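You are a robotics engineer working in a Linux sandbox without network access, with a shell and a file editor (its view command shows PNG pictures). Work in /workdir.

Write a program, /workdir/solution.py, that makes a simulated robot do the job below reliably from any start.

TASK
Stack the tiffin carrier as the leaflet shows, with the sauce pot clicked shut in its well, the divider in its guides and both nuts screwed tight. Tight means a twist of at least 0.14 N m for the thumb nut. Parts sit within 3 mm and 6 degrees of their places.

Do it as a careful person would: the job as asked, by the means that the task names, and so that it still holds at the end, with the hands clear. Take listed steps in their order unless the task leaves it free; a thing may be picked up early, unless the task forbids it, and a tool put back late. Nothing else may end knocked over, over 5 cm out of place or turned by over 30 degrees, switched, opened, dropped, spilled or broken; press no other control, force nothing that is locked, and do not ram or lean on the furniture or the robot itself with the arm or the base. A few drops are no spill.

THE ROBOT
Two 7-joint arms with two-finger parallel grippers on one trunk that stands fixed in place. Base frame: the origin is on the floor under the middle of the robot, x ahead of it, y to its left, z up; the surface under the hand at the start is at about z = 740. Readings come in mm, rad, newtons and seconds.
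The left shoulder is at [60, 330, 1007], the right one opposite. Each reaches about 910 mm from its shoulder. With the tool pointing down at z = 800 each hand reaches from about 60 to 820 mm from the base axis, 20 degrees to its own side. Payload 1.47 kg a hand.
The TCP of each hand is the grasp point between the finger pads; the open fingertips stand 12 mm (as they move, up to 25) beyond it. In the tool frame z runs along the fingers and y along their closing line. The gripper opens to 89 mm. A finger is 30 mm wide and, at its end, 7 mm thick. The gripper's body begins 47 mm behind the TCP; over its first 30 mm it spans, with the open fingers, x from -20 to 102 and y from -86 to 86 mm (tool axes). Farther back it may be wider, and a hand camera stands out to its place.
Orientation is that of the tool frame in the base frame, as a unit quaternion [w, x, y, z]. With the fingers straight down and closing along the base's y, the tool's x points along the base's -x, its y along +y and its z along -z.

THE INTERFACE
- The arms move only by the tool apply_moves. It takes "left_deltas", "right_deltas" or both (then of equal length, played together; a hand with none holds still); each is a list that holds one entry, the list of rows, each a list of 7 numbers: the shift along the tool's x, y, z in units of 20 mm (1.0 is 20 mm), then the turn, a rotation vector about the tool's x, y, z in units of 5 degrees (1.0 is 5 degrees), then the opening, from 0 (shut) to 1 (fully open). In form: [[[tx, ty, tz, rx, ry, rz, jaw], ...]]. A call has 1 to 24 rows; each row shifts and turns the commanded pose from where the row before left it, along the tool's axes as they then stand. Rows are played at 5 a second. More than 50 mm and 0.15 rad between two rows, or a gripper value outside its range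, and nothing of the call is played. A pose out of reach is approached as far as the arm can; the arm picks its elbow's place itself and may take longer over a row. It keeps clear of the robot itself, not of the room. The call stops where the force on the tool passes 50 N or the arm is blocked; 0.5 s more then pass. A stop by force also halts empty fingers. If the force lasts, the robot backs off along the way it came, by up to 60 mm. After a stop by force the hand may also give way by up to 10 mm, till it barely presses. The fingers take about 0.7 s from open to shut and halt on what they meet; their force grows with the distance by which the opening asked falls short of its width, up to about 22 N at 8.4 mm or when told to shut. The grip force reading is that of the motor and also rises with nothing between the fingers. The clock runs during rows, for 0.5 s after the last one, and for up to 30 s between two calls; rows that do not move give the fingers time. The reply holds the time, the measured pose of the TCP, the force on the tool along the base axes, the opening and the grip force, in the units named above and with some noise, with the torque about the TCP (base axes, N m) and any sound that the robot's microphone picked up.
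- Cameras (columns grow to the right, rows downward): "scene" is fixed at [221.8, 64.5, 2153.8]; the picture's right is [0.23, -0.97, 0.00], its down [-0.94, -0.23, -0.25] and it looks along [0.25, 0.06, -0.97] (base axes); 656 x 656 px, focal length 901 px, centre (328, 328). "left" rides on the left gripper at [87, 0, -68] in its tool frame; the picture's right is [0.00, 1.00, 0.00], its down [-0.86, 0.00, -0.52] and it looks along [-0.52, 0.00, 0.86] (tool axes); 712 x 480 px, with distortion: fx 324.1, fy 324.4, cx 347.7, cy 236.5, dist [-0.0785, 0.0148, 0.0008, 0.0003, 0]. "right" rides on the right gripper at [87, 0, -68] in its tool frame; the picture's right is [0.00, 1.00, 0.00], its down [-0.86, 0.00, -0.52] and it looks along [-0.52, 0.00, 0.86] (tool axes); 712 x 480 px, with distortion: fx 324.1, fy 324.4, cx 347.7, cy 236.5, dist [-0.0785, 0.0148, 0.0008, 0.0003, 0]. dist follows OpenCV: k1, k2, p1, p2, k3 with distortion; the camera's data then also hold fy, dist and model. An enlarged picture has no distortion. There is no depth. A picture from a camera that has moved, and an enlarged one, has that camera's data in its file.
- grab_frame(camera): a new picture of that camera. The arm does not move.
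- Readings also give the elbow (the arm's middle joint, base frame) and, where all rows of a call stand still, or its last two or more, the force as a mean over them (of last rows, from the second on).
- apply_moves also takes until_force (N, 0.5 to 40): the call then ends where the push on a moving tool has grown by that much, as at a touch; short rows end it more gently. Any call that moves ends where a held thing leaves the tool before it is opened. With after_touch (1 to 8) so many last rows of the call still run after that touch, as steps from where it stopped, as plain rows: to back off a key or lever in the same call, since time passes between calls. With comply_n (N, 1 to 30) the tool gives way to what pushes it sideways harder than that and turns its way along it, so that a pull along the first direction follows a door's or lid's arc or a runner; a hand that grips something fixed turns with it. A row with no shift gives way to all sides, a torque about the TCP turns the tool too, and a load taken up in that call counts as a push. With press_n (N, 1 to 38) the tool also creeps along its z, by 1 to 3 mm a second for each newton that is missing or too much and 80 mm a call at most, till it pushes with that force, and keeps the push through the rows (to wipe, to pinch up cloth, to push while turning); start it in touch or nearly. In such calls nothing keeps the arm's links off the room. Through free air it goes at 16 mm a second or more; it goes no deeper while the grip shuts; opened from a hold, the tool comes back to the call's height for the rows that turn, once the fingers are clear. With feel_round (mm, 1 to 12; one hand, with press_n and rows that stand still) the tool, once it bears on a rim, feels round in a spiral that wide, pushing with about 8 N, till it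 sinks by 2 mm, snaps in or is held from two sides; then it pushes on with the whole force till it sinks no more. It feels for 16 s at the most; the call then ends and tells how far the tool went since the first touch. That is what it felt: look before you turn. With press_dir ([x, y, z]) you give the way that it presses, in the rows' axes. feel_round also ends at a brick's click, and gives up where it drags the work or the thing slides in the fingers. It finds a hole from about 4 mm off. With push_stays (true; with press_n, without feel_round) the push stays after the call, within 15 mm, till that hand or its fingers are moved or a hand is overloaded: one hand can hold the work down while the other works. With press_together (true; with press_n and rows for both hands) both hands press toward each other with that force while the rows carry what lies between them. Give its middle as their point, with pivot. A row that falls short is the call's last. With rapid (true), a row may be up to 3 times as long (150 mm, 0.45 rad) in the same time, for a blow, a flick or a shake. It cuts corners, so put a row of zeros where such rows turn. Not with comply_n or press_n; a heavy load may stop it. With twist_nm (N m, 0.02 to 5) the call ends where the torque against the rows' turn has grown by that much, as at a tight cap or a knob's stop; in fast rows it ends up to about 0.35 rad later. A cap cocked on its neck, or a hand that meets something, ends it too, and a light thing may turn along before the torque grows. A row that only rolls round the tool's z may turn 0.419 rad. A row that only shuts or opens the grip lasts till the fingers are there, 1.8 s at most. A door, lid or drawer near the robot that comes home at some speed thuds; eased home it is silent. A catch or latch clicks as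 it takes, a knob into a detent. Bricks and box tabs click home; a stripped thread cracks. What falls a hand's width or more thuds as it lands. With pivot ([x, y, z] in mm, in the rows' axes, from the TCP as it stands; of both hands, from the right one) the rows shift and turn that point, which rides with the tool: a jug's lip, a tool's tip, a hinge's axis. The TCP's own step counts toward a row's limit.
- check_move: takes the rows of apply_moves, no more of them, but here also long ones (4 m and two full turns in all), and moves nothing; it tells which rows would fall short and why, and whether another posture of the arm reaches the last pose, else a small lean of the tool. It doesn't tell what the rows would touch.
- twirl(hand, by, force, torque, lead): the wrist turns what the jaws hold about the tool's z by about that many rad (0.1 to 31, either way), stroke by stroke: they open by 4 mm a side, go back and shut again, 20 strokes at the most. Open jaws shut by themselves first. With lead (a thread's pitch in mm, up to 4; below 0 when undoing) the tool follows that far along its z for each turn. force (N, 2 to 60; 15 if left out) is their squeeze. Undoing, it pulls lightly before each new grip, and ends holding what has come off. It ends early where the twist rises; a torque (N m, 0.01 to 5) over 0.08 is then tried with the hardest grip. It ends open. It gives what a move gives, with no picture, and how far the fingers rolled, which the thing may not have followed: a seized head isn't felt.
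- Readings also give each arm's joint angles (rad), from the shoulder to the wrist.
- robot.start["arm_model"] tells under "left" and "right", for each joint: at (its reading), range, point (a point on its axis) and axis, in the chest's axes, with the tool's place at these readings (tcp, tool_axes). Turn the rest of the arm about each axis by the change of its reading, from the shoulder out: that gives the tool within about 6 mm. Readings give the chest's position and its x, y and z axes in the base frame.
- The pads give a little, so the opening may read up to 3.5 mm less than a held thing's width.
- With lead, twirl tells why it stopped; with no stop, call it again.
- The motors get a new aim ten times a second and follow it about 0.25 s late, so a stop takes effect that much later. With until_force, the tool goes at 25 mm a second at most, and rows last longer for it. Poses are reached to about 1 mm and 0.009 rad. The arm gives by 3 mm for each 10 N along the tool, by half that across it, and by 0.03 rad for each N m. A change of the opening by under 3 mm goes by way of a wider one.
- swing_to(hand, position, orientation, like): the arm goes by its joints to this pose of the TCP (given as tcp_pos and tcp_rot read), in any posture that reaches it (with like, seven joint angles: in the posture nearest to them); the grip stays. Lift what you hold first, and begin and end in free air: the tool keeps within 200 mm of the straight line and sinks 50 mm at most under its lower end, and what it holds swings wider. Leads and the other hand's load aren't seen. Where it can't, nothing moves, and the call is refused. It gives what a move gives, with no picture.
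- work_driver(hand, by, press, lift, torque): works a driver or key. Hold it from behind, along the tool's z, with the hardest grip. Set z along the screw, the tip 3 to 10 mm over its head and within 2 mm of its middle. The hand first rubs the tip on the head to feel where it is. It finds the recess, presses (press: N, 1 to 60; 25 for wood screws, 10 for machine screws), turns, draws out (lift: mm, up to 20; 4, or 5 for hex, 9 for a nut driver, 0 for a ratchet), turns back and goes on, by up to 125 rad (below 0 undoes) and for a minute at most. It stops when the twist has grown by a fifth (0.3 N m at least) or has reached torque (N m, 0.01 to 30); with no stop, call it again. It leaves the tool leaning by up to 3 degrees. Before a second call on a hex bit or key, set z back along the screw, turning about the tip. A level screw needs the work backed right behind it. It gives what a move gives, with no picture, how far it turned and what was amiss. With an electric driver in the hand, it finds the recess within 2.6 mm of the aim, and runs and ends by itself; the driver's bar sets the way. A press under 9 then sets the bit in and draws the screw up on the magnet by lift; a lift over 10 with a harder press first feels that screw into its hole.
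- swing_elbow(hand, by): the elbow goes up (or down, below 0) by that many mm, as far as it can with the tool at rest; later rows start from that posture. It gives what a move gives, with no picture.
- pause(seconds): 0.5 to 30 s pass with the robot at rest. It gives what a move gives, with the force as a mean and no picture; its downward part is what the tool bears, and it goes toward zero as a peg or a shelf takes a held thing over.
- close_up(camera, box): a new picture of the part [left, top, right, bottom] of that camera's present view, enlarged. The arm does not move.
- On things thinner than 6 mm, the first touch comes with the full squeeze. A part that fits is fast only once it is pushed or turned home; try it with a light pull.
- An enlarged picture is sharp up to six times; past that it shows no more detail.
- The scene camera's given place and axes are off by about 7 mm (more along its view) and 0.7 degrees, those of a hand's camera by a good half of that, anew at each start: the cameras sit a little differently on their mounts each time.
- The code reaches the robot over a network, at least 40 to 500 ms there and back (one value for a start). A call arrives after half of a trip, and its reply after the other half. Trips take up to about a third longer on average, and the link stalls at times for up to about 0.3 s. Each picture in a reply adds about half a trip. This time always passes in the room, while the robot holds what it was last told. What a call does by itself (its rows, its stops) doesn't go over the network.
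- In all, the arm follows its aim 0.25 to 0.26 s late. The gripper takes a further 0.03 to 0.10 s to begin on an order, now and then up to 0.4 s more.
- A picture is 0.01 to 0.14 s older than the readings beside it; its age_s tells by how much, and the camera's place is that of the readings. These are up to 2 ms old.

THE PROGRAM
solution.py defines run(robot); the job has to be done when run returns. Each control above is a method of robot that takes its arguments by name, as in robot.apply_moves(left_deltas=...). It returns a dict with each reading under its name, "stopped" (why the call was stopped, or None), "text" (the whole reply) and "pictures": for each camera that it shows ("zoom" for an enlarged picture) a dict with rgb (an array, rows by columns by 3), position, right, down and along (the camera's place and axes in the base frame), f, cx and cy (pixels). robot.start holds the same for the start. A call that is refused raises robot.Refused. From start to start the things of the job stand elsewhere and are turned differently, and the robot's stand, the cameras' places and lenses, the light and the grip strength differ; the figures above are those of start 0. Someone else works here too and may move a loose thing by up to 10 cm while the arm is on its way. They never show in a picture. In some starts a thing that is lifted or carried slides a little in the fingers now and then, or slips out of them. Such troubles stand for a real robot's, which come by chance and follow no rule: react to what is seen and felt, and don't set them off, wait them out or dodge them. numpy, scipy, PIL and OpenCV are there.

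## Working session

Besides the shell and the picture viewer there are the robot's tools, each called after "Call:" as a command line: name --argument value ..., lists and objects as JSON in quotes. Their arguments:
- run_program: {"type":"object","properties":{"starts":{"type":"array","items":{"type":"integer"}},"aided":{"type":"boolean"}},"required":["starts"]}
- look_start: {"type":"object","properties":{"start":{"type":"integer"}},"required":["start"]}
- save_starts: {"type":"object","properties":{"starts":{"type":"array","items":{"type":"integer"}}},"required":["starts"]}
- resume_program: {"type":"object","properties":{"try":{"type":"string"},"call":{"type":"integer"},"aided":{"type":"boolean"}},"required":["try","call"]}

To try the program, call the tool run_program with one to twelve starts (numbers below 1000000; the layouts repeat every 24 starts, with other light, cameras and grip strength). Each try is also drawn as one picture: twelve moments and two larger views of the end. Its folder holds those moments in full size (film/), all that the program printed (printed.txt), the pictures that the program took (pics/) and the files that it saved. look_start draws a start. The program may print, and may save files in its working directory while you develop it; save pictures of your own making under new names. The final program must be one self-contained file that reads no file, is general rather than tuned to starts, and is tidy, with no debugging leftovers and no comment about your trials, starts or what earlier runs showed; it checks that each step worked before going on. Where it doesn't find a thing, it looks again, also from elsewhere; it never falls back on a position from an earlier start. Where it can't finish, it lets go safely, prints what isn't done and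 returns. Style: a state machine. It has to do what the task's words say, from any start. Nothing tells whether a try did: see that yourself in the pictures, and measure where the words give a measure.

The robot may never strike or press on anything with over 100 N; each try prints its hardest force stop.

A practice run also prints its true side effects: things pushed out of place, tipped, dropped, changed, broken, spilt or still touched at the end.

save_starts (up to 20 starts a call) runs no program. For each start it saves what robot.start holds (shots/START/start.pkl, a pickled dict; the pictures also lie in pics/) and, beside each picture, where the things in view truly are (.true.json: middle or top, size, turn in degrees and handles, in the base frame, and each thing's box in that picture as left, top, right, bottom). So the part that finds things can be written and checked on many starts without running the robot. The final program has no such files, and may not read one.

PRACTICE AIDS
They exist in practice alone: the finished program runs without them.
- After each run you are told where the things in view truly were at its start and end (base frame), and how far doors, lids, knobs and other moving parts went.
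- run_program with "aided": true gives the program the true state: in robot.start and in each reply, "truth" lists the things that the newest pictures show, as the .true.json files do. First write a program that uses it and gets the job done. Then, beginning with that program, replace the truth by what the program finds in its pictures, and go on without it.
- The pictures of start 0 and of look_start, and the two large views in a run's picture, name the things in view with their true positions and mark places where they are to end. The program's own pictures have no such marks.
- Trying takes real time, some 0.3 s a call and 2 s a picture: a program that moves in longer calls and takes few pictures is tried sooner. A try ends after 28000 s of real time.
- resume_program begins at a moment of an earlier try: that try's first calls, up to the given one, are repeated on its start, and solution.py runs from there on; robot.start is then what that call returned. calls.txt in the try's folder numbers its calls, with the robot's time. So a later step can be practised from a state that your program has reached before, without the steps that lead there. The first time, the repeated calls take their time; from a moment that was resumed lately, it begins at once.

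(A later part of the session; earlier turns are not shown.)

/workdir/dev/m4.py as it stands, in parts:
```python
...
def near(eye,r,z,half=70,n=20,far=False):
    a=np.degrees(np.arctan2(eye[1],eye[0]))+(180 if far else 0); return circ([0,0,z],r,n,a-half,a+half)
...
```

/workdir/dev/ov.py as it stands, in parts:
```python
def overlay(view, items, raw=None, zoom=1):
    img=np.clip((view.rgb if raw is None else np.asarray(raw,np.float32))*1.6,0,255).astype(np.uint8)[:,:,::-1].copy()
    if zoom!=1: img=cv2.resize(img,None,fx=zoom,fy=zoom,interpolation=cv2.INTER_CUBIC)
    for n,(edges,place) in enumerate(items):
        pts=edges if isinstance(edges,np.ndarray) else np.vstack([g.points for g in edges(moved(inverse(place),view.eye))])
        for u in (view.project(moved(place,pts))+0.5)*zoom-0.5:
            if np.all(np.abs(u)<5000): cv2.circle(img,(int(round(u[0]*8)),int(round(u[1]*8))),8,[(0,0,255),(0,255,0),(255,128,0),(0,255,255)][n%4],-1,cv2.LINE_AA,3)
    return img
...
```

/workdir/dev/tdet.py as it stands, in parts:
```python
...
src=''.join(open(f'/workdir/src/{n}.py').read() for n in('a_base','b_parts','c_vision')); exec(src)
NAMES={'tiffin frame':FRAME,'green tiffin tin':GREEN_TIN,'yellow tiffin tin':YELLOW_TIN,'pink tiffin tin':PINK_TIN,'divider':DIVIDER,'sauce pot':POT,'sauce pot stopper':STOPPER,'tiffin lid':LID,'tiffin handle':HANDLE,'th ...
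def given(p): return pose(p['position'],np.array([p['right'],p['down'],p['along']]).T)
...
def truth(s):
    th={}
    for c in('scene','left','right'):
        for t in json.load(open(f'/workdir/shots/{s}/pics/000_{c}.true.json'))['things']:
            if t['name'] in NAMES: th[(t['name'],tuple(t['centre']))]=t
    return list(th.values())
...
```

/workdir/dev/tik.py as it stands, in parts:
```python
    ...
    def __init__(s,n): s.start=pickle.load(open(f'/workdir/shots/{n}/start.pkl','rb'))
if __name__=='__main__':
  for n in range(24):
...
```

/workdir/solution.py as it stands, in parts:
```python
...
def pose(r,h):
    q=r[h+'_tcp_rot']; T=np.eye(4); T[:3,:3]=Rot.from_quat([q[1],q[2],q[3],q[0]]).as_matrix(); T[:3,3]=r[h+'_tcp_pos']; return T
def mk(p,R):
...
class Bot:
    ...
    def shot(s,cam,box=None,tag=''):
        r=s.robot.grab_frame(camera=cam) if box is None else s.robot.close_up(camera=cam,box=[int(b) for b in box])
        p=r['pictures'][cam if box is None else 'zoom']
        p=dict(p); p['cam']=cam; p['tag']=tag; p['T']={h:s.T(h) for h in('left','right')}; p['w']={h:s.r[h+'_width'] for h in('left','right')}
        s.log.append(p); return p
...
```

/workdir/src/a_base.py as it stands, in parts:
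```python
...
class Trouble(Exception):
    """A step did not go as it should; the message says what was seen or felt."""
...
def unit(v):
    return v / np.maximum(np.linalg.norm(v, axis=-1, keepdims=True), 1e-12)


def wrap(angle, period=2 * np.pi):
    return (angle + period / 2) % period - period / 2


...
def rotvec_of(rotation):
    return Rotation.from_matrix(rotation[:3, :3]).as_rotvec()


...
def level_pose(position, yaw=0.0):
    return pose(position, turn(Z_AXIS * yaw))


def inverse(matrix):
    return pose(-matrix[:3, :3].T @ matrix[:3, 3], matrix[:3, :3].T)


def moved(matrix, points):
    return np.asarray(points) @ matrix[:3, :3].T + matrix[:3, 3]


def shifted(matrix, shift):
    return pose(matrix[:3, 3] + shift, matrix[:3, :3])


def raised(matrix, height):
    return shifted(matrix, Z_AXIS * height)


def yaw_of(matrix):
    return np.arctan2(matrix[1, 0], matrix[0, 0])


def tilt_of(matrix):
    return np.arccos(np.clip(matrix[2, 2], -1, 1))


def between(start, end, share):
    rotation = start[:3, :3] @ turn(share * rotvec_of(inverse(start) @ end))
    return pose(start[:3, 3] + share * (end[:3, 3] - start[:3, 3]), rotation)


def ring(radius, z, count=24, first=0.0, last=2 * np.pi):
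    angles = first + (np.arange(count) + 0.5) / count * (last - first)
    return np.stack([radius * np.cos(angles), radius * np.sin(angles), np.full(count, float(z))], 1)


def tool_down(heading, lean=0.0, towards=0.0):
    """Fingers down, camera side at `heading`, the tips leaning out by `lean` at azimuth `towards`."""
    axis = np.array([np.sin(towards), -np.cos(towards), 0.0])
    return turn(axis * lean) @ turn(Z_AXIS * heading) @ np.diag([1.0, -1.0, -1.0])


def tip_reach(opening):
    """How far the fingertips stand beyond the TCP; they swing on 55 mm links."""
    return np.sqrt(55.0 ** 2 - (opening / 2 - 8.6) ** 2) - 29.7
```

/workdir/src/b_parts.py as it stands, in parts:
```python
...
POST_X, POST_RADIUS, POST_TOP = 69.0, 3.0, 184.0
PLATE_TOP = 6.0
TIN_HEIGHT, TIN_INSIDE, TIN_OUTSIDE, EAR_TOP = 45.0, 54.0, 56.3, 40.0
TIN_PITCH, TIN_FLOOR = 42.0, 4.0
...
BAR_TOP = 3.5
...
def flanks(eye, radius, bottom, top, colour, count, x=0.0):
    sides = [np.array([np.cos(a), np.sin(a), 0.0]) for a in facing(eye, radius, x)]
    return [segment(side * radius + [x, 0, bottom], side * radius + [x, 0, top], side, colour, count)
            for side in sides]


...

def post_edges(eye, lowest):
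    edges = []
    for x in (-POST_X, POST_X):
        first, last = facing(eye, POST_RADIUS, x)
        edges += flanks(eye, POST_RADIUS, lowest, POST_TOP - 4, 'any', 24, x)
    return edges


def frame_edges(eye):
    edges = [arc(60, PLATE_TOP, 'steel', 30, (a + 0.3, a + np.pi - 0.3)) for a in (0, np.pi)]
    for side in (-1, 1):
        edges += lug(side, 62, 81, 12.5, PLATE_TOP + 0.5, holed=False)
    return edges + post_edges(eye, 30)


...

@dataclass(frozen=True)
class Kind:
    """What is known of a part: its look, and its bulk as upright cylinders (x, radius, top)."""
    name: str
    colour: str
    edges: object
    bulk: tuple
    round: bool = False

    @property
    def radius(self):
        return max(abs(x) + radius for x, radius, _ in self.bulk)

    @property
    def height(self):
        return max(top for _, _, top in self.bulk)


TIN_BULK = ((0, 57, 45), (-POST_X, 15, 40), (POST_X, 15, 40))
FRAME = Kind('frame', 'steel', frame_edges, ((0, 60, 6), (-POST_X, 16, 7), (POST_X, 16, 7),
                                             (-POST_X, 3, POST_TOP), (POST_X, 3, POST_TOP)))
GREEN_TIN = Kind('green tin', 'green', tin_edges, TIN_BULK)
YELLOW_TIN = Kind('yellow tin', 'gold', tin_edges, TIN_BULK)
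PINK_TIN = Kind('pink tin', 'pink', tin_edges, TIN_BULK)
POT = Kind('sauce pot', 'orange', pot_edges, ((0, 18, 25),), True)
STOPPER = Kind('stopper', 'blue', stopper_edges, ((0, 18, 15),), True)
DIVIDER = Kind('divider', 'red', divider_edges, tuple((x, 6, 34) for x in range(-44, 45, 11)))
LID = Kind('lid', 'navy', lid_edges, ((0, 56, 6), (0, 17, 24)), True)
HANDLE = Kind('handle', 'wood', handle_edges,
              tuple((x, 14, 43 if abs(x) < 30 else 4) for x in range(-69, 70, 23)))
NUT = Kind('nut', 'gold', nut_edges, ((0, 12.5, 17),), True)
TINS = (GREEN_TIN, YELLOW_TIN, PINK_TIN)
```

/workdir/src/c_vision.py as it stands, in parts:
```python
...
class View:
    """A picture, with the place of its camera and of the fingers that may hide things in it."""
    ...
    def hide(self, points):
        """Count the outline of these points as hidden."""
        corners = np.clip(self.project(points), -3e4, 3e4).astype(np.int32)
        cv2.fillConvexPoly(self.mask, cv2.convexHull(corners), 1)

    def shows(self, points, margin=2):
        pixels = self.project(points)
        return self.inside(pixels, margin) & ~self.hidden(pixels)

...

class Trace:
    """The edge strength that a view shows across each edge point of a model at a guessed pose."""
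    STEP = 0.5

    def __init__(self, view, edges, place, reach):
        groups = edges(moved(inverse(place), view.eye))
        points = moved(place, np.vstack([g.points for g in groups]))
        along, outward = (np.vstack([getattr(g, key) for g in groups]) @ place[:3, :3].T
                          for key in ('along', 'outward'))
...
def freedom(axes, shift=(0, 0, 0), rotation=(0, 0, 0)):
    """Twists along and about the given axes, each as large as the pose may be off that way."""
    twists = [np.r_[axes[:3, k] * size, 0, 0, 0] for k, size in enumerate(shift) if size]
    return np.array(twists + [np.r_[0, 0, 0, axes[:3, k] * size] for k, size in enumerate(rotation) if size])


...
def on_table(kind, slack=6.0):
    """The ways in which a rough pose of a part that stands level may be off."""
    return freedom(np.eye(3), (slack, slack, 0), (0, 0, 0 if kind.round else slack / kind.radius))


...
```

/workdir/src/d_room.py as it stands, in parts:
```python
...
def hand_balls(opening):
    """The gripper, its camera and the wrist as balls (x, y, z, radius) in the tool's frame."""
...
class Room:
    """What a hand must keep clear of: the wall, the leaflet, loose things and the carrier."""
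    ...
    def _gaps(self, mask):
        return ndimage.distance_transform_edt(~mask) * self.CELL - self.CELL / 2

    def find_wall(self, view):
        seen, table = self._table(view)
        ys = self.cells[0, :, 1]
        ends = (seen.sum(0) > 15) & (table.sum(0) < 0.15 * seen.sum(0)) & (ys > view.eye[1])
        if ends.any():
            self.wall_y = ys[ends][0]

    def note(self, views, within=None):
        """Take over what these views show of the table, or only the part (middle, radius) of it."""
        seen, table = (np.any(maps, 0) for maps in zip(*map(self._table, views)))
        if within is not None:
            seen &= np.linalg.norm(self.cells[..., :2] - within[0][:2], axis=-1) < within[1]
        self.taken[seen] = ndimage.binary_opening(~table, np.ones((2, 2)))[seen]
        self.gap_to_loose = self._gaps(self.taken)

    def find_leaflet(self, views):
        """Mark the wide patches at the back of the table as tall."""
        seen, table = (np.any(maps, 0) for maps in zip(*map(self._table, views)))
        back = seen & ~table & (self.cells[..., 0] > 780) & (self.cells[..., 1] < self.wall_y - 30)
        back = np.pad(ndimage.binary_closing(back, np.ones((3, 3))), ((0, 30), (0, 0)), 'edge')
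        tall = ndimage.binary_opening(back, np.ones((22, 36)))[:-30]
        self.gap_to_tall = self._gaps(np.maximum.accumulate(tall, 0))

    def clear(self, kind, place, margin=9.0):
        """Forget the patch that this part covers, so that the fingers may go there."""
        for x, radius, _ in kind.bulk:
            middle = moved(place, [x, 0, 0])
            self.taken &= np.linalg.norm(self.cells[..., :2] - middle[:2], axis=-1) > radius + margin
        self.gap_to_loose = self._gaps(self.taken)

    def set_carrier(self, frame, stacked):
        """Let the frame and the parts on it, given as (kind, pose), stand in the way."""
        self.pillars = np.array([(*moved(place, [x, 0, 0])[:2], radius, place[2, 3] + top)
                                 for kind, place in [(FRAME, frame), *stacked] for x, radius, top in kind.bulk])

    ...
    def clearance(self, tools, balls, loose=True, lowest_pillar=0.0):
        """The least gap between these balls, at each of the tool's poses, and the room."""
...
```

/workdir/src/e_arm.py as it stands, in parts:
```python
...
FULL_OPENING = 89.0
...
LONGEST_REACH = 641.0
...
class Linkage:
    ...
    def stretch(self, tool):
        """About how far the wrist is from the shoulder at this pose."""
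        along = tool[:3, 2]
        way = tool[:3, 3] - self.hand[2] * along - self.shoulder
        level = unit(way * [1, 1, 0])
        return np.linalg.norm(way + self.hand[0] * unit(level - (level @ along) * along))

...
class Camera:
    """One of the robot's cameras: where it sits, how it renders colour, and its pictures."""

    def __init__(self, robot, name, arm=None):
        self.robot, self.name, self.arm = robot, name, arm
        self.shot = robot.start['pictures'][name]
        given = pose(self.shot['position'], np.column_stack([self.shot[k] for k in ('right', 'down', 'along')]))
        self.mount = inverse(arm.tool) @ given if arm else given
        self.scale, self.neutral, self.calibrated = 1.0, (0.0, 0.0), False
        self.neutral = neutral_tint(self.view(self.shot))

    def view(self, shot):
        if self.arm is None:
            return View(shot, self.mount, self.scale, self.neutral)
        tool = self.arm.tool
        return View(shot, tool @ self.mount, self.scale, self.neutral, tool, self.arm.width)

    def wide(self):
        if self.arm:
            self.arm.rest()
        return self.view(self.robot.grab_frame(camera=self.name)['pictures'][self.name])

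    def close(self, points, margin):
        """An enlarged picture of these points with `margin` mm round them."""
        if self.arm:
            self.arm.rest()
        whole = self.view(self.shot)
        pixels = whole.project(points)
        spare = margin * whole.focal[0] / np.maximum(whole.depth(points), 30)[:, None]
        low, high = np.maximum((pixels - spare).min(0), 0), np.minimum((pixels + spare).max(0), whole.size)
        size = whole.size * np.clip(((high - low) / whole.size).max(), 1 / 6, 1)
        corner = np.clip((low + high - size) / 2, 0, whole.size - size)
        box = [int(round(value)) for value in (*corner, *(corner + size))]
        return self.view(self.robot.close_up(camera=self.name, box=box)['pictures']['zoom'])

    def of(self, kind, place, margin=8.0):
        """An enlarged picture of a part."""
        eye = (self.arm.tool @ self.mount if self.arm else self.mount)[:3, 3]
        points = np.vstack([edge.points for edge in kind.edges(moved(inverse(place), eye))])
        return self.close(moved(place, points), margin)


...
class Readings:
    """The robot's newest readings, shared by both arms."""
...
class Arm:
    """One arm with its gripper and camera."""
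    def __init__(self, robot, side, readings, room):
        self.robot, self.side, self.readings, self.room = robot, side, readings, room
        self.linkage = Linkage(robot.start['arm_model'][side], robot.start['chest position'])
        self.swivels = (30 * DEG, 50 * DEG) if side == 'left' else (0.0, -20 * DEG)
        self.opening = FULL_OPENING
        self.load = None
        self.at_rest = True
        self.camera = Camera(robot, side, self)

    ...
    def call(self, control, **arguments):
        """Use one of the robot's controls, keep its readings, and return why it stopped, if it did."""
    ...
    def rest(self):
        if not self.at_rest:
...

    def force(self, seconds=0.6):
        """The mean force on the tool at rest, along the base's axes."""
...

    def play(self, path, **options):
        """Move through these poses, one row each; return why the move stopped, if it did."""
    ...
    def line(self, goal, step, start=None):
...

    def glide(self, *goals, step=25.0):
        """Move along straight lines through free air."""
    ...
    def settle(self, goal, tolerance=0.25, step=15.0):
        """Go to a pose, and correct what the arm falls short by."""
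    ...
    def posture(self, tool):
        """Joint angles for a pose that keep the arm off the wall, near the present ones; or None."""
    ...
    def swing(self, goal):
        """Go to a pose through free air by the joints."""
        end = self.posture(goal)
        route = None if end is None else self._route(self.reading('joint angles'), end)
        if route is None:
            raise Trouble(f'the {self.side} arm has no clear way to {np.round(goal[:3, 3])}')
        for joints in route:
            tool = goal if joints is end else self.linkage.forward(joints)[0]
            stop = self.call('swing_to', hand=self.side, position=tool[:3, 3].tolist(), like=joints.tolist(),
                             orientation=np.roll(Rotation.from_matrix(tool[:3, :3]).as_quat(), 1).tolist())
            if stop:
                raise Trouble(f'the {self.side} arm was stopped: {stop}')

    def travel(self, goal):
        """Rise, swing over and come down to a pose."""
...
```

```bash
cd /workdir; python3 - <<'E'
p='src/b_parts.py'; s=open(p).read()
a=s.index('def post_edges'); b=s.index('def frame_edges')
s=s[:a]+'''def post_edges(eye, lowest):
    edges = []
    for x in (-POST_X, POST_X):
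        edges += flanks(eye, POST_RADIUS, lowest, POST_TOP - 4, 'any', 24, x)
    return edges


'''+s[b:]
a=s.index('@dataclass(frozen=True)\nclass Kind')
s=s[:a]+'''@dataclass(frozen=True)
class Grip:
    """How to take a part: its width there, the fingertips' height, and spots as (x, y, heading)."""
    width: float
    tips: float
    spots: tuple
    margin: float = 9.0

    def tools(self, lean=0.0):
        """The tool's poses in the part's frame, the tips leaning out to the camera's side."""
        for x, y, heading in self.spots:
            rotation = tool_down(heading, lean, heading)
            ahead = min(9, 25 * np.sin(lean)) * np.cos(lean)
            tips = [x + ahead * np.cos(heading), y + ahead * np.sin(heading), self.tips + 15 * np.sin(lean)]
            yield pose(tips - rotation[:, 2] * tip_reach(self.width), rotation)


def by_rim(*angles):
    spots = [(55 * np.cos(a), 55 * np.sin(a), a + side) for a in np.radians([*angles, *np.add(angles, 180)])
             for side in (-np.pi / 2, np.pi / 2)]
    return Grip(4.0, 24.0, tuple(spots))


def all_round(width, tips):
    return Grip(width, tips, tuple((0, 0, heading) for heading in np.arange(24) * 15 * DEG))


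def across(width, tips, heading=0.0):
    return Grip(width, tips, ((0, 0, heading), (0, 0, heading + np.pi)))


@dataclass(frozen=True)
class Kind:
    """What is known of a part: its look, its bulk as upright cylinders (x, radius, top), its grips."""
    name: str
    colour: str
    edges: object
    bulk: tuple
    grips: tuple = ()
    round: bool = False

    @property
    def radius(self):
        return max(abs(x) + radius for x, radius, _ in self.bulk)

    @property
    def height(self):
        return max(top for _, _, top in self.bulk)

    @property
    def outline(self):
        return np.vstack([ring(radius, z, 12) + X_AXIS * x for x, radius, top in self.bulk for z in (0, top)])


TIN_BULK = ((0, 57, 45), (-POST_X, 15, 40), (POST_X, 15, 40))
FRAME = Kind('frame', 'steel', frame_edges, ((0, 60, 6), (-POST_X, 16, 7), (POST_X, 16, 7),
                                             (-POST_X, 3, POST_TOP), (POST_X, 3, POST_TOP)))
GREEN_TIN = Kind('green tin', 'green', tin_edges, TIN_BULK, (by_rim(90),))
YELLOW_TIN = Kind('yellow tin', 'gold', tin_edges, TIN_BULK, (by_rim(60, 120),))
PINK_TIN = Kind('pink tin', 'pink', tin_edges, TIN_BULK, (by_rim(90),))
POT = Kind('sauce pot', 'orange', pot_edges, ((0, 18, 25),), (all_round(36, 10),), True)
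STOPPER = Kind('stopper', 'blue', stopper_edges, ((0, 18, 15),), (all_round(36, 7.3),), True)
DIVIDER = Kind('divider', 'red', divider_edges, tuple((x, 6, 34) for x in range(-44, 45, 11)), (across(3, 17),))
LID = Kind('lid', 'navy', lid_edges, ((0, 56, 6), (0, 17, 24)), (all_round(33.6, 9),), True)
HANDLE = Kind('handle', 'wood', handle_edges,
              tuple((x, 14, 43 if abs(x) < 30 else 4) for x in range(-69, 70, 23)),
              (across(18, 24), across(68, 18, np.pi / 2)))
NUT = Kind('nut', 'gold', nut_edges, ((0, 12.5, 17),), (all_round(25, 7),), True)
TINS = (GREEN_TIN, YELLOW_TIN, PINK_TIN)


@dataclass(frozen=True)
class Step:
    """One step of the leaflet: the part, what it goes onto, and its seat in the frame's axes.

    `entry` is how far over its seat the part first meets what guides it there.
    """
    kind: Kind
    onto: Kind
    z: float
    entry: float
    x: float = 0.0
    yaw: float = 0.0


def tin_step(kind, level):
    z = PLATE_TOP + level * TIN_PITCH
    return Step(kind, FRAME, z, POST_TOP - z - EAR_TOP + 2.5)


LID_Z = PLATE_TOP + 3 * TIN_PITCH
HANDLE_Z = LID_Z + 24
STEPS = (
    tin_step(GREEN_TIN, 0),
    Step(POT, GREEN_TIN, PLATE_TOP + TIN_FLOOR, 7),
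    Step(STOPPER, POT, PLATE_TOP + TIN_FLOOR + 25 - 6.3, 6.3),
    tin_step(YELLOW_TIN, 1),
    Step(DIVIDER, YELLOW_TIN, PLATE_TOP + TIN_PITCH + TIN_FLOOR, 36, yaw=np.pi / 2),
    tin_step(PINK_TIN, 2),
    Step(LID, PINK_TIN, LID_Z, 3),
    Step(HANDLE, FRAME, HANDLE_Z, POST_TOP - HANDLE_Z),
    *(Step(NUT, FRAME, HANDLE_Z + BAR_TOP, POST_TOP - HANDLE_Z - BAR_TOP, x) for x in (-POST_X, POST_X)),
)
'''
open(p,'w').write(s)

p='src/d_room.py'; s=open(p).read()
a=s.index('    def clear(self'); b=s.index('    def set_carrier')
s=s[:a]+'''    def clear(self, kind, place, view):
        """Forget the patch that this part covers in the view, so that the fingers may go there."""
        margin = 24.0 if kind is DIVIDER else 9.0
        for x, radius, top in kind.bulk:
            for z in (0, top / 2, top):
                middle = moved(place, [x, 0, z])
                scale = (view.eye[2] - TABLE_Z) / (view.eye[2] - middle[2])
                shadow = view.eye + scale * (middle - view.eye)
                self.taken &= np.linalg.norm(self.cells - shadow, axis=-1) > scale * radius + margin
        self.gap_to_loose = self._gaps(self.taken)

'''+s[b:]
open(p,'w').write(s)

p='src/e_arm.py'; s=open(p).read()
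s=s.replace('''    def wide(self):''','''    def aimed(self, target, distance, heading, lean):
        """The tool's pose at which this camera looks at a point from that far."""
        rotation = tool_down(heading, lean, heading)
        return pose(target - rotation @ (self.mount[:3, 3] + distance * self.mount[:3, 2]), rotation)

    def wide(self):''')
s=s.replace('''    def __init__(self, robot, name, arm=None):
        self.robot, self.name, self.arm = robot, name, arm
        self.shot = robot.start['pictures'][name]
''','''    def __init__(self, robot, arm):
        self.robot, self.name, self.arm = robot, arm.side, arm
        self.shot = robot.start['pictures'][arm.side]
''')
s=s.replace("inverse(arm.tool) @ given if arm else given","inverse(arm.tool) @ given")
s=s.replace('''        if self.arm is None:
            return View(shot, self.mount, self.scale, self.neutral)
''','')
s=s.replace('''        if self.arm:
            self.arm.rest()
''','''        self.arm.rest()
''')
s=s.replace('''    def of(self, kind, place, margin=8.0):
        """An enlarged picture of a part."""
        eye = (self.arm.tool @ self.mount if self.arm else self.mount)[:3, 3]
        points = np.vstack([edge.points for edge in kind.edges(moved(inverse(place), eye))])
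        return self.close(moved(place, points), margin)
''','''    def of(self, edges, place, margin=8.0):
        """An enlarged picture of a model's edges."""
        return self.close(edge_points(edges, place, (self.arm.tool @ self.mount)[:3, 3]), margin)
''')
s=s.replace("One of the robot's cameras:","A hand's camera:").replace("Camera(robot, side, self)","Camera(robot, self)")
s+='''
    def bearing(self, point):
        way = point - self.linkage.shoulder
        return np.arctan2(way[1], way[0])

    def can_be_at(self, tool, gap=15.0):
        """Whether the arm reaches this pose from above with room to spare round the hand."""
        column = self.column(tool) if self.posture(tool) is not None else None
        return (column is not None and self.posture(column[-1]) is not None
                and self.room.clearance(column, self.balls) > gap)

    def viewpoint(self, target, distance):
        """A pose from which the camera looks at a point, as nearly from straight above as may be."""
        for lean in (31, 20, 42, 10, 53, 0, 64):
            for swerve in (0, 40, -40, 80, -80, 120, -120):
                tool = self.camera.aimed(target, distance, self.bearing(target) + swerve * DEG, lean * DEG)
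                if self.can_be_at(tool, 25):
                    return tool
        raise Trouble(f'the {self.side} hand cannot look at {np.round(target)}')

    def park(self):
        outward = self.linkage.outward
        place = [330, 260, 1060] if outward > 0 else [270, -480, 1060]
        self.travel(pose(place, tool_down(self.bearing(np.array(place)) - outward * 100 * DEG)))

    def lower(self, goal, step, force):
        """Move toward a pose till something is touched; returns whether it was."""
        return bool(self.play(self.line(goal, step), until_force=force))
'''
open(p,'w').write(s)
p='src/c_vision.py'; s=open(p).read()
s=s.replace('''class Trace:''','''def edge_points(edges, place, eye):
    return moved(place, np.vstack([edge.points for edge in edges(moved(inverse(place), eye))]))


class Trace:''')
open(p,'w').write(s)
E
cat > src/f_job.py <<'E'


# ------------------------------------------------------------------------------------ planning

@dataclass
class Pick:
    """A way to take a part: by which arm, with which grip, and where the tool sits on the part."""
    arm: Arm
    grip: Grip
    on_part: np.ndarray
    lean: float

    @property
    def opening(self):
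        return min(self.grip.width + 2 * self.grip.margin, FULL_OPENING)

    def hover(self, place, back=55.0):
        tool = place @ self.on_part @ pose((0, 0, -back))
        while self.arm.linkage.stretch(tool) > LONGEST_REACH - 6 and back > 0:
            tool = shifted(tool, 3 * unit((self.arm.linkage.shoulder - tool[:3, 3]) * [1, 1, 0]))
            back -= 3
        return tool


def ease(arm, tool):
    """How comfortable a pose is for the arm: away from full stretch and from its wrist's stop."""
    joints = arm.posture(tool)
    if joints is None:
        return -np.inf
    return -max(0, arm.linkage.stretch(tool) - 600) / 8 - 3 * max(0, abs(joints[6]) - 2.2) - 0.3 * abs(joints[6])


def best_pick(arm, kind, place, lean, grips):
    """The roomiest pick at this lean, or None."""
    rated = []
    for grip in grips:
        for on_part in grip.tools(lean):
            pick, tool = Pick(arm, grip, on_part, lean), place @ on_part
            comfort = ease(arm, tool)
            if comfort > -np.inf:
                column = arm.column(pick.hover(place))
                way = [between(tool, column[0], share) for share in (0, 0.25, 0.5, 0.75)] + column
                gap = arm.room.clearance(way, hand_balls(pick.opening))
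                if gap > 2 and arm.posture(column[0]) is not None and arm.posture(column[-1]) is not None:
                    rated.append((comfort + min(gap, 15), pick))
    return max(rated, key=lambda entry: entry[0])[1] if rated else None


def seats(step, base):
    """All poses at which a step's part sits right on the thing at `base`."""
    middle = moved(level_pose(base[:3, 3], yaw_of(base)), [step.x, 0, 0])
    turns = np.arange(24) * 15 * DEG if step.kind.round else (0, np.pi)
    return [level_pose([*middle[:2], TABLE_Z + step.z], yaw_of(base) + step.yaw + extra) for extra in turns]


def over_posts(tool, kind, hold):
    """The tool raised till the part that it holds clears the posts."""
    lowest = moved(tool @ hold, kind.outline)[:, 2].min()
    return raised(tool, TABLE_Z + POST_TOP + 14 - lowest)


def best_seat(arm, step, base, hold, opening):
    """The seat that leaves the hand most room beside the posts, or None."""
    rated = []
    for seat in seats(step, base):
        tool = seat @ inverse(hold)
        top = over_posts(tool, step.kind, hold)
        comfort = min(ease(arm, tool), ease(arm, top))
        if comfort > -np.inf:
            way = [between(tool, top, share) for share in np.linspace(0, 1, 12)]
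            gap = np.inf if step.kind is NUT else arm.room.clearance(
                way, hand_balls(opening), loose=False, lowest_pillar=TABLE_Z + POST_TOP - 1)
            if gap > 1:
                rated.append((comfort + min(gap, 15), seat))
    return max(rated, key=lambda entry: entry[0])[1] if rated else None


def lookout(arm, top, edges, base):
    """The pose near `top` from which most of the model at `base` shows past the hand's load."""
    kind, hold = arm.load
    rated = []
    for back, aside in itertools.product((0, 45, 90), (0, -60, 60, -120, 120)):
        tool = top @ pose((-back, aside, 0))
        view = View(arm.camera.shot, tool @ arm.camera.mount, tool=tool, opening=arm.width)
        view.hide(moved(tool @ hold, kind.outline))
        share = view.shows(edge_points(edges, base, view.eye), 12).mean()
        rated.append((share - np.hypot(back, aside) / 1500, tool))
    for _, tool in sorted(rated, key=lambda entry: -entry[0]):
        if arm.can_be_at(tool, 8):
            return tool
    raise Trouble('the hand finds no place to look at the carrier from')


# ------------------------------------------------------------------------------- state machine

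STATIONS = [np.array([x, y, TABLE_Z]) for x, y in ((560, 330), (560, 20), (720, 200), (680, -120), (420, 150))]


class State(Enum):
    SURVEY = auto()
    CALIBRATE = auto()
    FIND = auto()
    PICK = auto()
    RELAY = auto()
    ALIGN = auto()
    INSERT = auto()
    PRESS = auto()
    SCREW = auto()
    CHECK = auto()
    RECOVER = auto()
    FINISH = auto()
    DONE = auto()


class Job:
    """The state machine. Each state is a method that returns the next state."""

    def __init__(self, robot):
        self.room = Room()
        readings = Readings(robot.start)
        self.left, self.right = (Arm(robot, side, readings, self.room) for side in ('left', 'right'))
        self.arm = self.left
        self.sighted = {}
        self.stacked = []
        self.frame = self.place = self.pick = self.seat = None
        self.state = State.SURVEY

    @property
    def step(self):
        return STEPS[len(self.stacked)]

    def run(self):
        while self.state is not State.DONE:
            self.state = getattr(self, 'state_' + self.state.name.lower())()

    # ---- looking

    def look_down(self, point, distance):
        self.arm.travel(self.arm.viewpoint(point, distance))
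        view = self.arm.camera.wide()
        self.room.note([view], (point, 0.6 * distance))
        return view

    def measure(self, kind, guess, slack):
        """The exact pose of a part that stands level near `guess`, or None if it isn't there."""
        view = self.arm.camera.of(kind.edges, guess, slack + 4)
        place, agreement = fit([view], kind.edges, guess, on_table(kind, slack))
        return place if agreement > (0.6 if self.arm.camera.calibrated else 0.4) else None

    def locate(self, kind):
        """Look where a part was last seen, then all over the table, and return its pose."""
        for point in [*self.sighted.get(kind, []), *STATIONS]:
            for rough in spot(self.look_down(point, 400), kind):
                view = self.look_down(rough[:3, 3], 340) if np.linalg.norm(rough[:2, 3] - point[:2]) > 60 else None
                place = self.measure(kind, rough, 10)
                if place is not None:
                    self.room.clear(kind, place, view or self.arm.camera.view(self.arm.camera.shot))
                    return place
        raise Trouble(f'the {kind.name} is nowhere to be seen')

    def set_frame(self, frame):
        self.frame = frame
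        self.room.set_carrier(frame, self.stacked)

    def use(self, arm):
        if arm is not self.arm:
            self.arm.park()
            self.arm = arm

    # ---- states

    def state_survey(self):
        self.room.find_wall(self.left.camera.view(self.left.camera.shot))
        self.right.park()
        self.left.park()
        views = [self.look_down(point, 400) for point in STATIONS[:2]]
        self.room.find_leaflet(views)
        self.room.note(views)
        for kind in (FRAME, *(step.kind for step in STEPS)):
            self.sighted[kind] = [rough[:3, 3] for view in views for rough in spot(view, kind)]
        self.set_frame(self.locate(FRAME))
        return State.CALIBRATE

    def calibrate(self, arm, tin):
        views = []
        middle = tin[:3, 3] + Z_AXIS * TIN_HEIGHT
        for number, swerve in enumerate(np.linspace(-140, 140, 8) * DEG):
            leans = (0, 15, 30) if number % 2 else (35, 20, 5)
            distances = (200, 250, 300) if number % 4 < 2 else (320, 260, 200)
            tools = (arm.camera.aimed(middle, distance, arm.bearing(middle) + swerve, lean * DEG)
                     for lean in leans for distance in distances)
            tool = next((tool for tool in tools if arm.can_be_at(tool, 30)), None)
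            if tool is not None:
                arm.swing(tool)
                views.append(arm.camera.of(tin_edges, tin, 18))
        if len(views) < 4 or calibrate(views, tin) < 0.8:
            raise Trouble(f'the {arm.side} camera could not be calibrated')
        arm.camera.mount, arm.camera.scale = inverse(views[0].tool) @ views[0].camera, views[0].scale
        arm.camera.calibrated = True

    def state_calibrate(self):
        self.calibrate(self.left, self.locate(GREEN_TIN))
        self.set_frame(self.locate(FRAME))
        return State.FIND

    def state_find(self):
        self.use(self.left)
        kind = self.step.kind
        self.place = self.locate(kind)
        self.pick = best_pick(self.left, kind, self.place, 0.0, kind.grips[:1])
        if self.pick is None:
            raise Trouble(f'the {kind.name} is out of reach')
        return State.PICK

    def state_pick(self):
        arm, pick, kind = self.pick.arm, self.pick, self.step.kind
        arm.grip(pick.opening)
        arm.travel(pick.hover(self.place))
        self.place = self.measure(kind, self.place, 4)
        if self.place is None:
            raise Trouble(f'the {kind.name} is no longer where it was')
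        tool = self.place @ pick.on_part
        arm.glide(tool @ pose((0, 0, -35)), step=15)
        if arm.lower(tool, 5, 6):
            raise Trouble(f'the fingers met something beside the {kind.name}')
        arm.settle(tool, 0.5)
        arm.grip(0)
        if abs(arm.width - pick.grip.width + 1.75) > 3.5:
            raise Trouble(f'the fingers closed to {arm.width} mm on the {kind.name}')
        arm.rest()
        arm.load = kind, inverse(arm.tool) @ self.place
        self.measure_hold()
        arm.glide(raised(arm.tool, 25), step=8)
        return State.ALIGN

    def measure_hold(self):
        arm = self.arm
        kind, hold = arm.load
        view = arm.camera.of(kind.edges, arm.tool @ hold, 8)
        loose = freedom(view.tool, (4, 0, 4), (0, 0.08, 0))
        fine = freedom(view.tool, (2, 0.3, 2), (0.01, 0.04, 0.01))
        place, agreement = fit([view], kind.edges, view.tool @ hold, loose, fine, view.tool[:3, 3])
        if agreement < 0.3:
            raise Trouble(f'the {kind.name} does not show in the fingers')
        arm.load = kind, inverse(view.tool) @ place

    def base(self):
        """The model and the pose of the thing that this step's part goes onto."""
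        if self.step.onto is FRAME:
            lowest = max([30] + [place[2, 3] + kind.height + 6 - TABLE_Z for kind, place in self.stacked
                                 if kind in TINS])
            lowest = HANDLE_Z + BAR_TOP + 2 if self.step.kind is NUT else lowest
            return (lambda eye: post_edges(eye, lowest)), self.frame
        return self.step.onto.edges, next(place for kind, place in self.stacked if kind is self.step.onto)

    def state_align(self):
        arm, step = self.arm, self.step
        edges, base = self.base()
        kind, hold = arm.load
        seat = best_seat(arm, step, base, hold, self.pick.grip.width + 8)
        if seat is None:
            raise Trouble(f'the hand cannot bring the {kind.name} to its seat')
        arm.travel(lookout(arm, over_posts(seat @ inverse(hold), kind, hold), edges, base))
        self.measure_hold()
        view = arm.camera.of(edges, base, 8)
        view.hide(moved(view.tool @ arm.load[1], kind.outline))
        base, agreement = fit([view], edges, base, on_table(step.onto, 3))
        self.seat = min(seats(step, base), key=lambda other: abs(wrap(yaw_of(other) - yaw_of(seat))))
        arm.glide(over_posts(self.seat @ inverse(arm.load[1]), kind, arm.load[1]))
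        return State.INSERT

    def state_insert(self):
        arm, step = self.arm, self.step

        def tool_at(height):
            return raised(self.seat, height) @ inverse(arm.load[1])

        arm.glide(tool_at(step.entry + 25), step=15)
        arm.settle(tool_at(step.entry + 6), 0.5, 8)
        self.measure_hold()
        arm.settle(tool_at(step.entry + 4), 0.25, 8)
        if step.kind is NUT:
            arm.lower(tool_at(step.entry - 8), 1, 3)
            return State.SCREW
        height, touched = step.entry + 4, False
        while not touched and height > -6:
            pace = 1 if height > step.entry - 4 or height < 6 else 5
            height = max(height - 10, -6) if pace == 1 else max(height - 35, 5)
            touched = arm.lower(tool_at(height), pace, 4)
        arm.rest()
        print('seated at', (arm.tool @ arm.load[1])[2, 3] - self.seat[2, 3])
        arm.camera.wide()
        arm.grip(self.pick.grip.width + 8)
        arm.load = None
        arm.glide(raised(arm.tool, 40), step=10)
        return State.PRESS if step.kind is STOPPER else State.CHECK

    def state_press(self):
        arm = self.arm
        arm.grip(0)
        top = pose(self.seat[:3, 3] + Z_AXIS * (15 + tip_reach(0)), arm.tool[:3, :3])
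        arm.settle(raised(top, 10), 0.5)
        arm.lower(raised(top, -2), 1, 3)
        for _ in range(8):
            arm.glide(raised(arm.tool, -1.5), step=0.5)
            if arm.force()[2] > 35:
                break
        arm.glide(raised(top, 40), step=10)
        return State.CHECK

    def state_screw(self):
        arm = self.arm
        arm.camera.wide()
        arm.call('twirl', hand=arm.side, by=6.0, force=15, torque=0.2, lead=1.0)
        arm.camera.wide()
        return State.DONE

    def state_check(self):
        arm, kind = self.arm, self.step.kind
        arm.glide(raised(arm.tool, 30), step=15)
        view = arm.camera.of(kind.edges, self.seat, 10)
        loose = freedom(np.eye(3), (3, 3, 5))
        fine = freedom(np.eye(3), (2, 2, 4), (0.03, 0.03, 0 if kind.round else 0.03))
        place, agreement = fit([view], kind.edges, self.seat, loose, fine)
        self.stacked.append((kind, place))
        self.set_frame(self.frame)
        return State.FIND if len(self.stacked) < len(STEPS) else State.FINISH

    def state_finish(self):
        self.arm.park()
        return State.DONE


def run(robot):
    Job(robot).run()
E
cat > dev/harness.py <<'E'


# ================================================================ development harness
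import sys, pickle, time, traceback, os, io
np.set_printoptions(precision=2, suppress=True, linewidth=200)
NAMES={'tiffin frame':FRAME,'green tiffin tin':GREEN_TIN,'yellow tiffin tin':YELLOW_TIN,'pink tiffin tin':PINK_TIN,'divider':DIVIDER,'sauce pot':POT,'sauce pot stopper':STOPPER,'tiffin lid':LID,'tiffin handle':HANDLE,'thumb nut':NUT}
class Spy:
    def __init__(s, robot): s.r=robot; s.start=robot.start; s.Refused=robot.Refused; s.n=0; s.truth=None; s.side='left'; s.pic=0
    def __getattr__(s, name):
        f=getattr(s.r,name)
        def g(**k):
            s.n+=1
            try: r=f(**k)
            except s.r.Refused as e: print(f'  #{s.n} {name} REFUSED',e,{a:b for a,b in k.items() if 'deltas' not in a}); raise
            side=k.get('hand') or k.get('camera') or ('right' if 'right_deltas' in k else 'left' if 'left_deltas' in k else s.side); s.side=side
            if 'truth' in r: s.truth=r['truth']
            if name in('grab_frame','close_up'): print(f'  #{s.n} {name} {k.get("box","")}'); s.pic=s.n; return r
            rows=k.get(side+'_deltas',[[]])[0]; opt={a:b for a,b in k.items() if a not in('hand','position','orientation','like','seconds') and 'deltas' not in a}
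            known=('t:','left_','right_','chest')
            extra=' | '.join(l for l in r['text'].split('\n') if l and not l.startswith(known))
            if side+'_tcp_pos' in r:
                print(f'  #{s.n} {r["t"]:.0f}s {name[:5]}{len(rows) or ""} {side[0]} {r[side+"_tcp_pos"]} w{r[side+"_width"]} F{r.get(side+"_mean force",r[side+"_wrist_force"])} M{r[side+"_ft_torque"]} {opt or ""} {extra[:400]}')
            else: print(f'  #{s.n} {name} {r["text"][:400]}')
            return r
        return g
class Saver(pickle.Pickler):
    def persistent_id(s,o):
        if isinstance(o,Spy): return ('robot',0)
        if isinstance(o,State): return ('state',o.name)
        if isinstance(o,Step): return ('step',STEPS.index(o))
        if isinstance(o,(Kind,type)) or callable(o):
            for n,v in globals().items():
                if v is o and (isinstance(o,Kind) or getattr(o,'__module__',None)==Job.__module__): return ('global',n)
class Loader(pickle.Unpickler):
    def persistent_load(s,p):
        return SPY if p[0]=='robot' else State[p[1]] if p[0]=='state' else STEPS[p[1]] if p[0]=='step' else globals()[p[1]]
_view_init=View.__init__
def _vi(s,shot,*a,**k): _view_init(s,shot,*a,**k); s.shot=shot; s.n=SPY.pic if SPY else 0
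View.__init__=_vi; SPY=None; QUIET=[0]
_fit=fit
def true_of(kind,near):
    ts=[t for t in (SPY.truth or []) if NAMES.get(t['name']) is kind] if not isinstance(SPY.truth,dict) else [t for t in SPY.truth['things'] if NAMES.get(t['name']) is kind]
    return min(ts,key=lambda t:np.linalg.norm(np.array(t['centre'][:2])-near[:2])) if ts else None
def fit(views,edges,guess,loose,fine=None,origin=None):
    place,ag=_fit(views,edges,guess,loose,fine,origin)
    if QUIET[0]: return place,ag
    who=sys._getframe(1).f_code.co_name; name=getattr(edges,'__name__','posts').replace('<lambda>','posts')
    d=inverse(guess)@place
    print(f' FIT {who} {name} #{views[-1].n} at {place[:3,3]} yaw {yaw_of(place)/DEG:.1f} tilt {tilt_of(place)/DEG:.1f} moved {place[:3,3]-guess[:3,3]} {rotvec_of(d)/DEG} agree {ag:.2f}')
    if PICTURES:
        for v in views:
            cv2.imwrite(f'f{v.n:04d}_{who}_{name}.jpg',overlay(v,[(edges,place)],v.shot['rgb']))
            keep=dict(shot={k:x for k,x in v.shot.items() if k!='rgb'},camera=v.camera,scale=v.scale,neutral=v.neutral,tool=v.tool,mask=np.packbits(v.mask),guess=guess,place=place,loose=loose,fine=fine,origin=origin,edges=name,who=who,n=v.n)
            FITS.append(keep)
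    return place,ag
FITS=[]
_calibrate=calibrate
def calibrate(views,tin):
    m0=inverse(views[0].tool)@views[0].camera; QUIET[0]=1
    try: ag=_calibrate(views,tin)
    finally: QUIET[0]=0
    d=inverse(m0)@inverse(views[0].tool)@views[0].camera
    print(f' CAL {len(views)} views agree {ag:.2f} shift {d[:3,3]} turn {rotvec_of(d)/DEG} scale {views[0].scale:.4f}'); return ag
_spot=spot
def spot(view,kind,*a,**k):
    f=_spot(view,kind,*a,**k); print(f' SPOT #{view.n} {kind.name}:',' '.join(f'{p[:2,3].round()}' for p in f)); return f
def _wrap_state(name):
    f=getattr(Job,name)
    def g(job):
        SPY.t0=time.time()
        print(f'== {name} step {len(job.stacked)} call {SPY.n}')
        if SAVE:
            with open(f's{SPY.n}.pkl','wb') as o: Saver(o).dump(job)
        if STOP and STOP(job): return State.DONE
        try: return f(job)
        except Trouble as e: print('!! TROUBLE',name,e); raise
    setattr(Job,name,g)
for _n in [n for n in vars(Job) if n.startswith('state_')]: _wrap_state(_n)
def run(robot):
    global SPY
    real=sys.stdout; sys.stdout=open('out.txt','w',buffering=1); SPY=Spy(robot)
    try:
        if RESUME:
            job=Loader(open(RESUME,'rb')).load(); SPY.n=int(os.path.basename(RESUME)[1:-4])
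            for a in(job.left,job.right): a.at_rest=False
            job.left.rest()
        else: job=Job(SPY)
        (EXPERIMENT or Job.run)(job)
    except Exception: traceback.print_exc(file=sys.stdout); print(traceback.format_exc()[-300:],file=real)
    finally:
        pickle.dump(FITS,open('fits.pkl','wb')); sys.stdout=real
        print(''.join(l for l in open('out.txt') if l.startswith(('!!','Not done')))[-600:])
E
cat > build.py <<'E'
"""build.py final | build.py [resume=PATH] [stop=EXPR] [exp=FILE] [pics=0] [save=0]"""
import sys,glob
src=''.join(open(f).read() for f in sorted(glob.glob('/workdir/src/*.py')))
o=dict(a.split('=',1) for a in sys.argv[1:] if '=' in a)
if 'final' not in sys.argv:
    src+='\n'+open('/workdir/dev/ov.py').read()+f"\nRESUME={o.get('resume')!r}\nPICTURES={o.get('pics',1)}\nSAVE={o.get('save',1)}\nSTOP={'lambda job: '+o['stop'] if 'stop' in o else None}\nEXPERIMENT=None\n"
    src+=open('/workdir/dev/harness.py').read()
    if 'exp' in o: src+='\n'+open(o['exp']).read()
compile(src,'solution.py','exec'); open('/workdir/solution.py','w').write(src)
E
python3 build.py 'stop=len(job.stacked)>=1'
```

```text
(no output)
```

Call:
run_program --starts '[0]' --aided true

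```text
start 0: the program ran to its end; ended at 182 s after 125 calls; force stops 0; side effects: none; picture: runs/007_start0/film.png
truly, at the start (base frame, mm): tiffin frame middle [605.0, 175.0, 832.0], turned -86.0 degrees; green tiffin tin middle [427.0, 404.0, 762.0], turned -100.0 degrees; yellow tiffin tin middle [774.0, 336.0, 762.0], turned -87.0 degrees; pink tiffin tin middle [547.0, -111.0, 762.0], turned -106.0 degrees; divider middle [715.0, 97.0, 761.0], turned -91.0 degrees; sauce pot middle [785.0, 88.0, 752.0], turned -12.0 degrees; tiffin lid middle [715.0, -46.0, 752.0], turned -97.0 degrees; tiffin handle middle [766.0, -169.0, 761.0], turned 16.0 degrees; sauce pot stopper middle [471.0, 110.0, 747.0], turned 154.0 degrees; thumb nut middle [534.0, 293.0, 748.0], turned -172.0 degrees; thumb nut middle [596.0, 349.0, 748.0], turned -76.0 degrees; pink hood middle [560.0, -255.0, 763.0], turned -90.0 degrees; teal hood middle [645.0, -255.0, 763.0], turned -90.0 degrees; divider holder middle [715.0, 97.0, 748.0], turned -91.0 degrees; pink collar middle [560.0, -340.0, 749.0], turned -90.0 degrees; yellow hood middle [730.0, -255.0, 763.0], turned -90.0 degrees
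truly, at the end (base frame, mm): tiffin frame middle [605.0, 175.0, 832.0], turned -86.0 degrees; green tiffin tin middle [605.0, 175.0, 770.0], turned -85.0 degrees; yellow tiffin tin middle [774.0, 336.0, 762.0], turned -87.0 degrees; pink tiffin tin middle [547.0, -111.0, 762.0], turned -106.0 degrees; divider middle [715.0, 97.0, 761.0], turned -91.0 degrees; sauce pot middle [785.0, 88.0, 752.0], turned -12.0 degrees; tiffin lid middle [715.0, -46.0, 752.0], turned -97.0 degrees; tiffin handle middle [766.0, -169.0, 761.0], turned 16.0 degrees; sauce pot stopper middle [471.0, 110.0, 747.0], turned 154.0 degrees; thumb nut middle [534.0, 293.0, 748.0], turned -172.0 degrees; thumb nut middle [596.0, 349.0, 748.0], turned -76.0 degrees; divider holder middle [715.0, 97.0, 748.0], turned -91.0 degrees; leaflet middle [959.0, 112.0, 873.0], turned -87.0 degrees; pink baby bottle middle [560.0, -425.0, 796.0], turned -90.0 degrees; pink collar middle [560.0, -340.0, 749.0], turned -90.0 degrees
```

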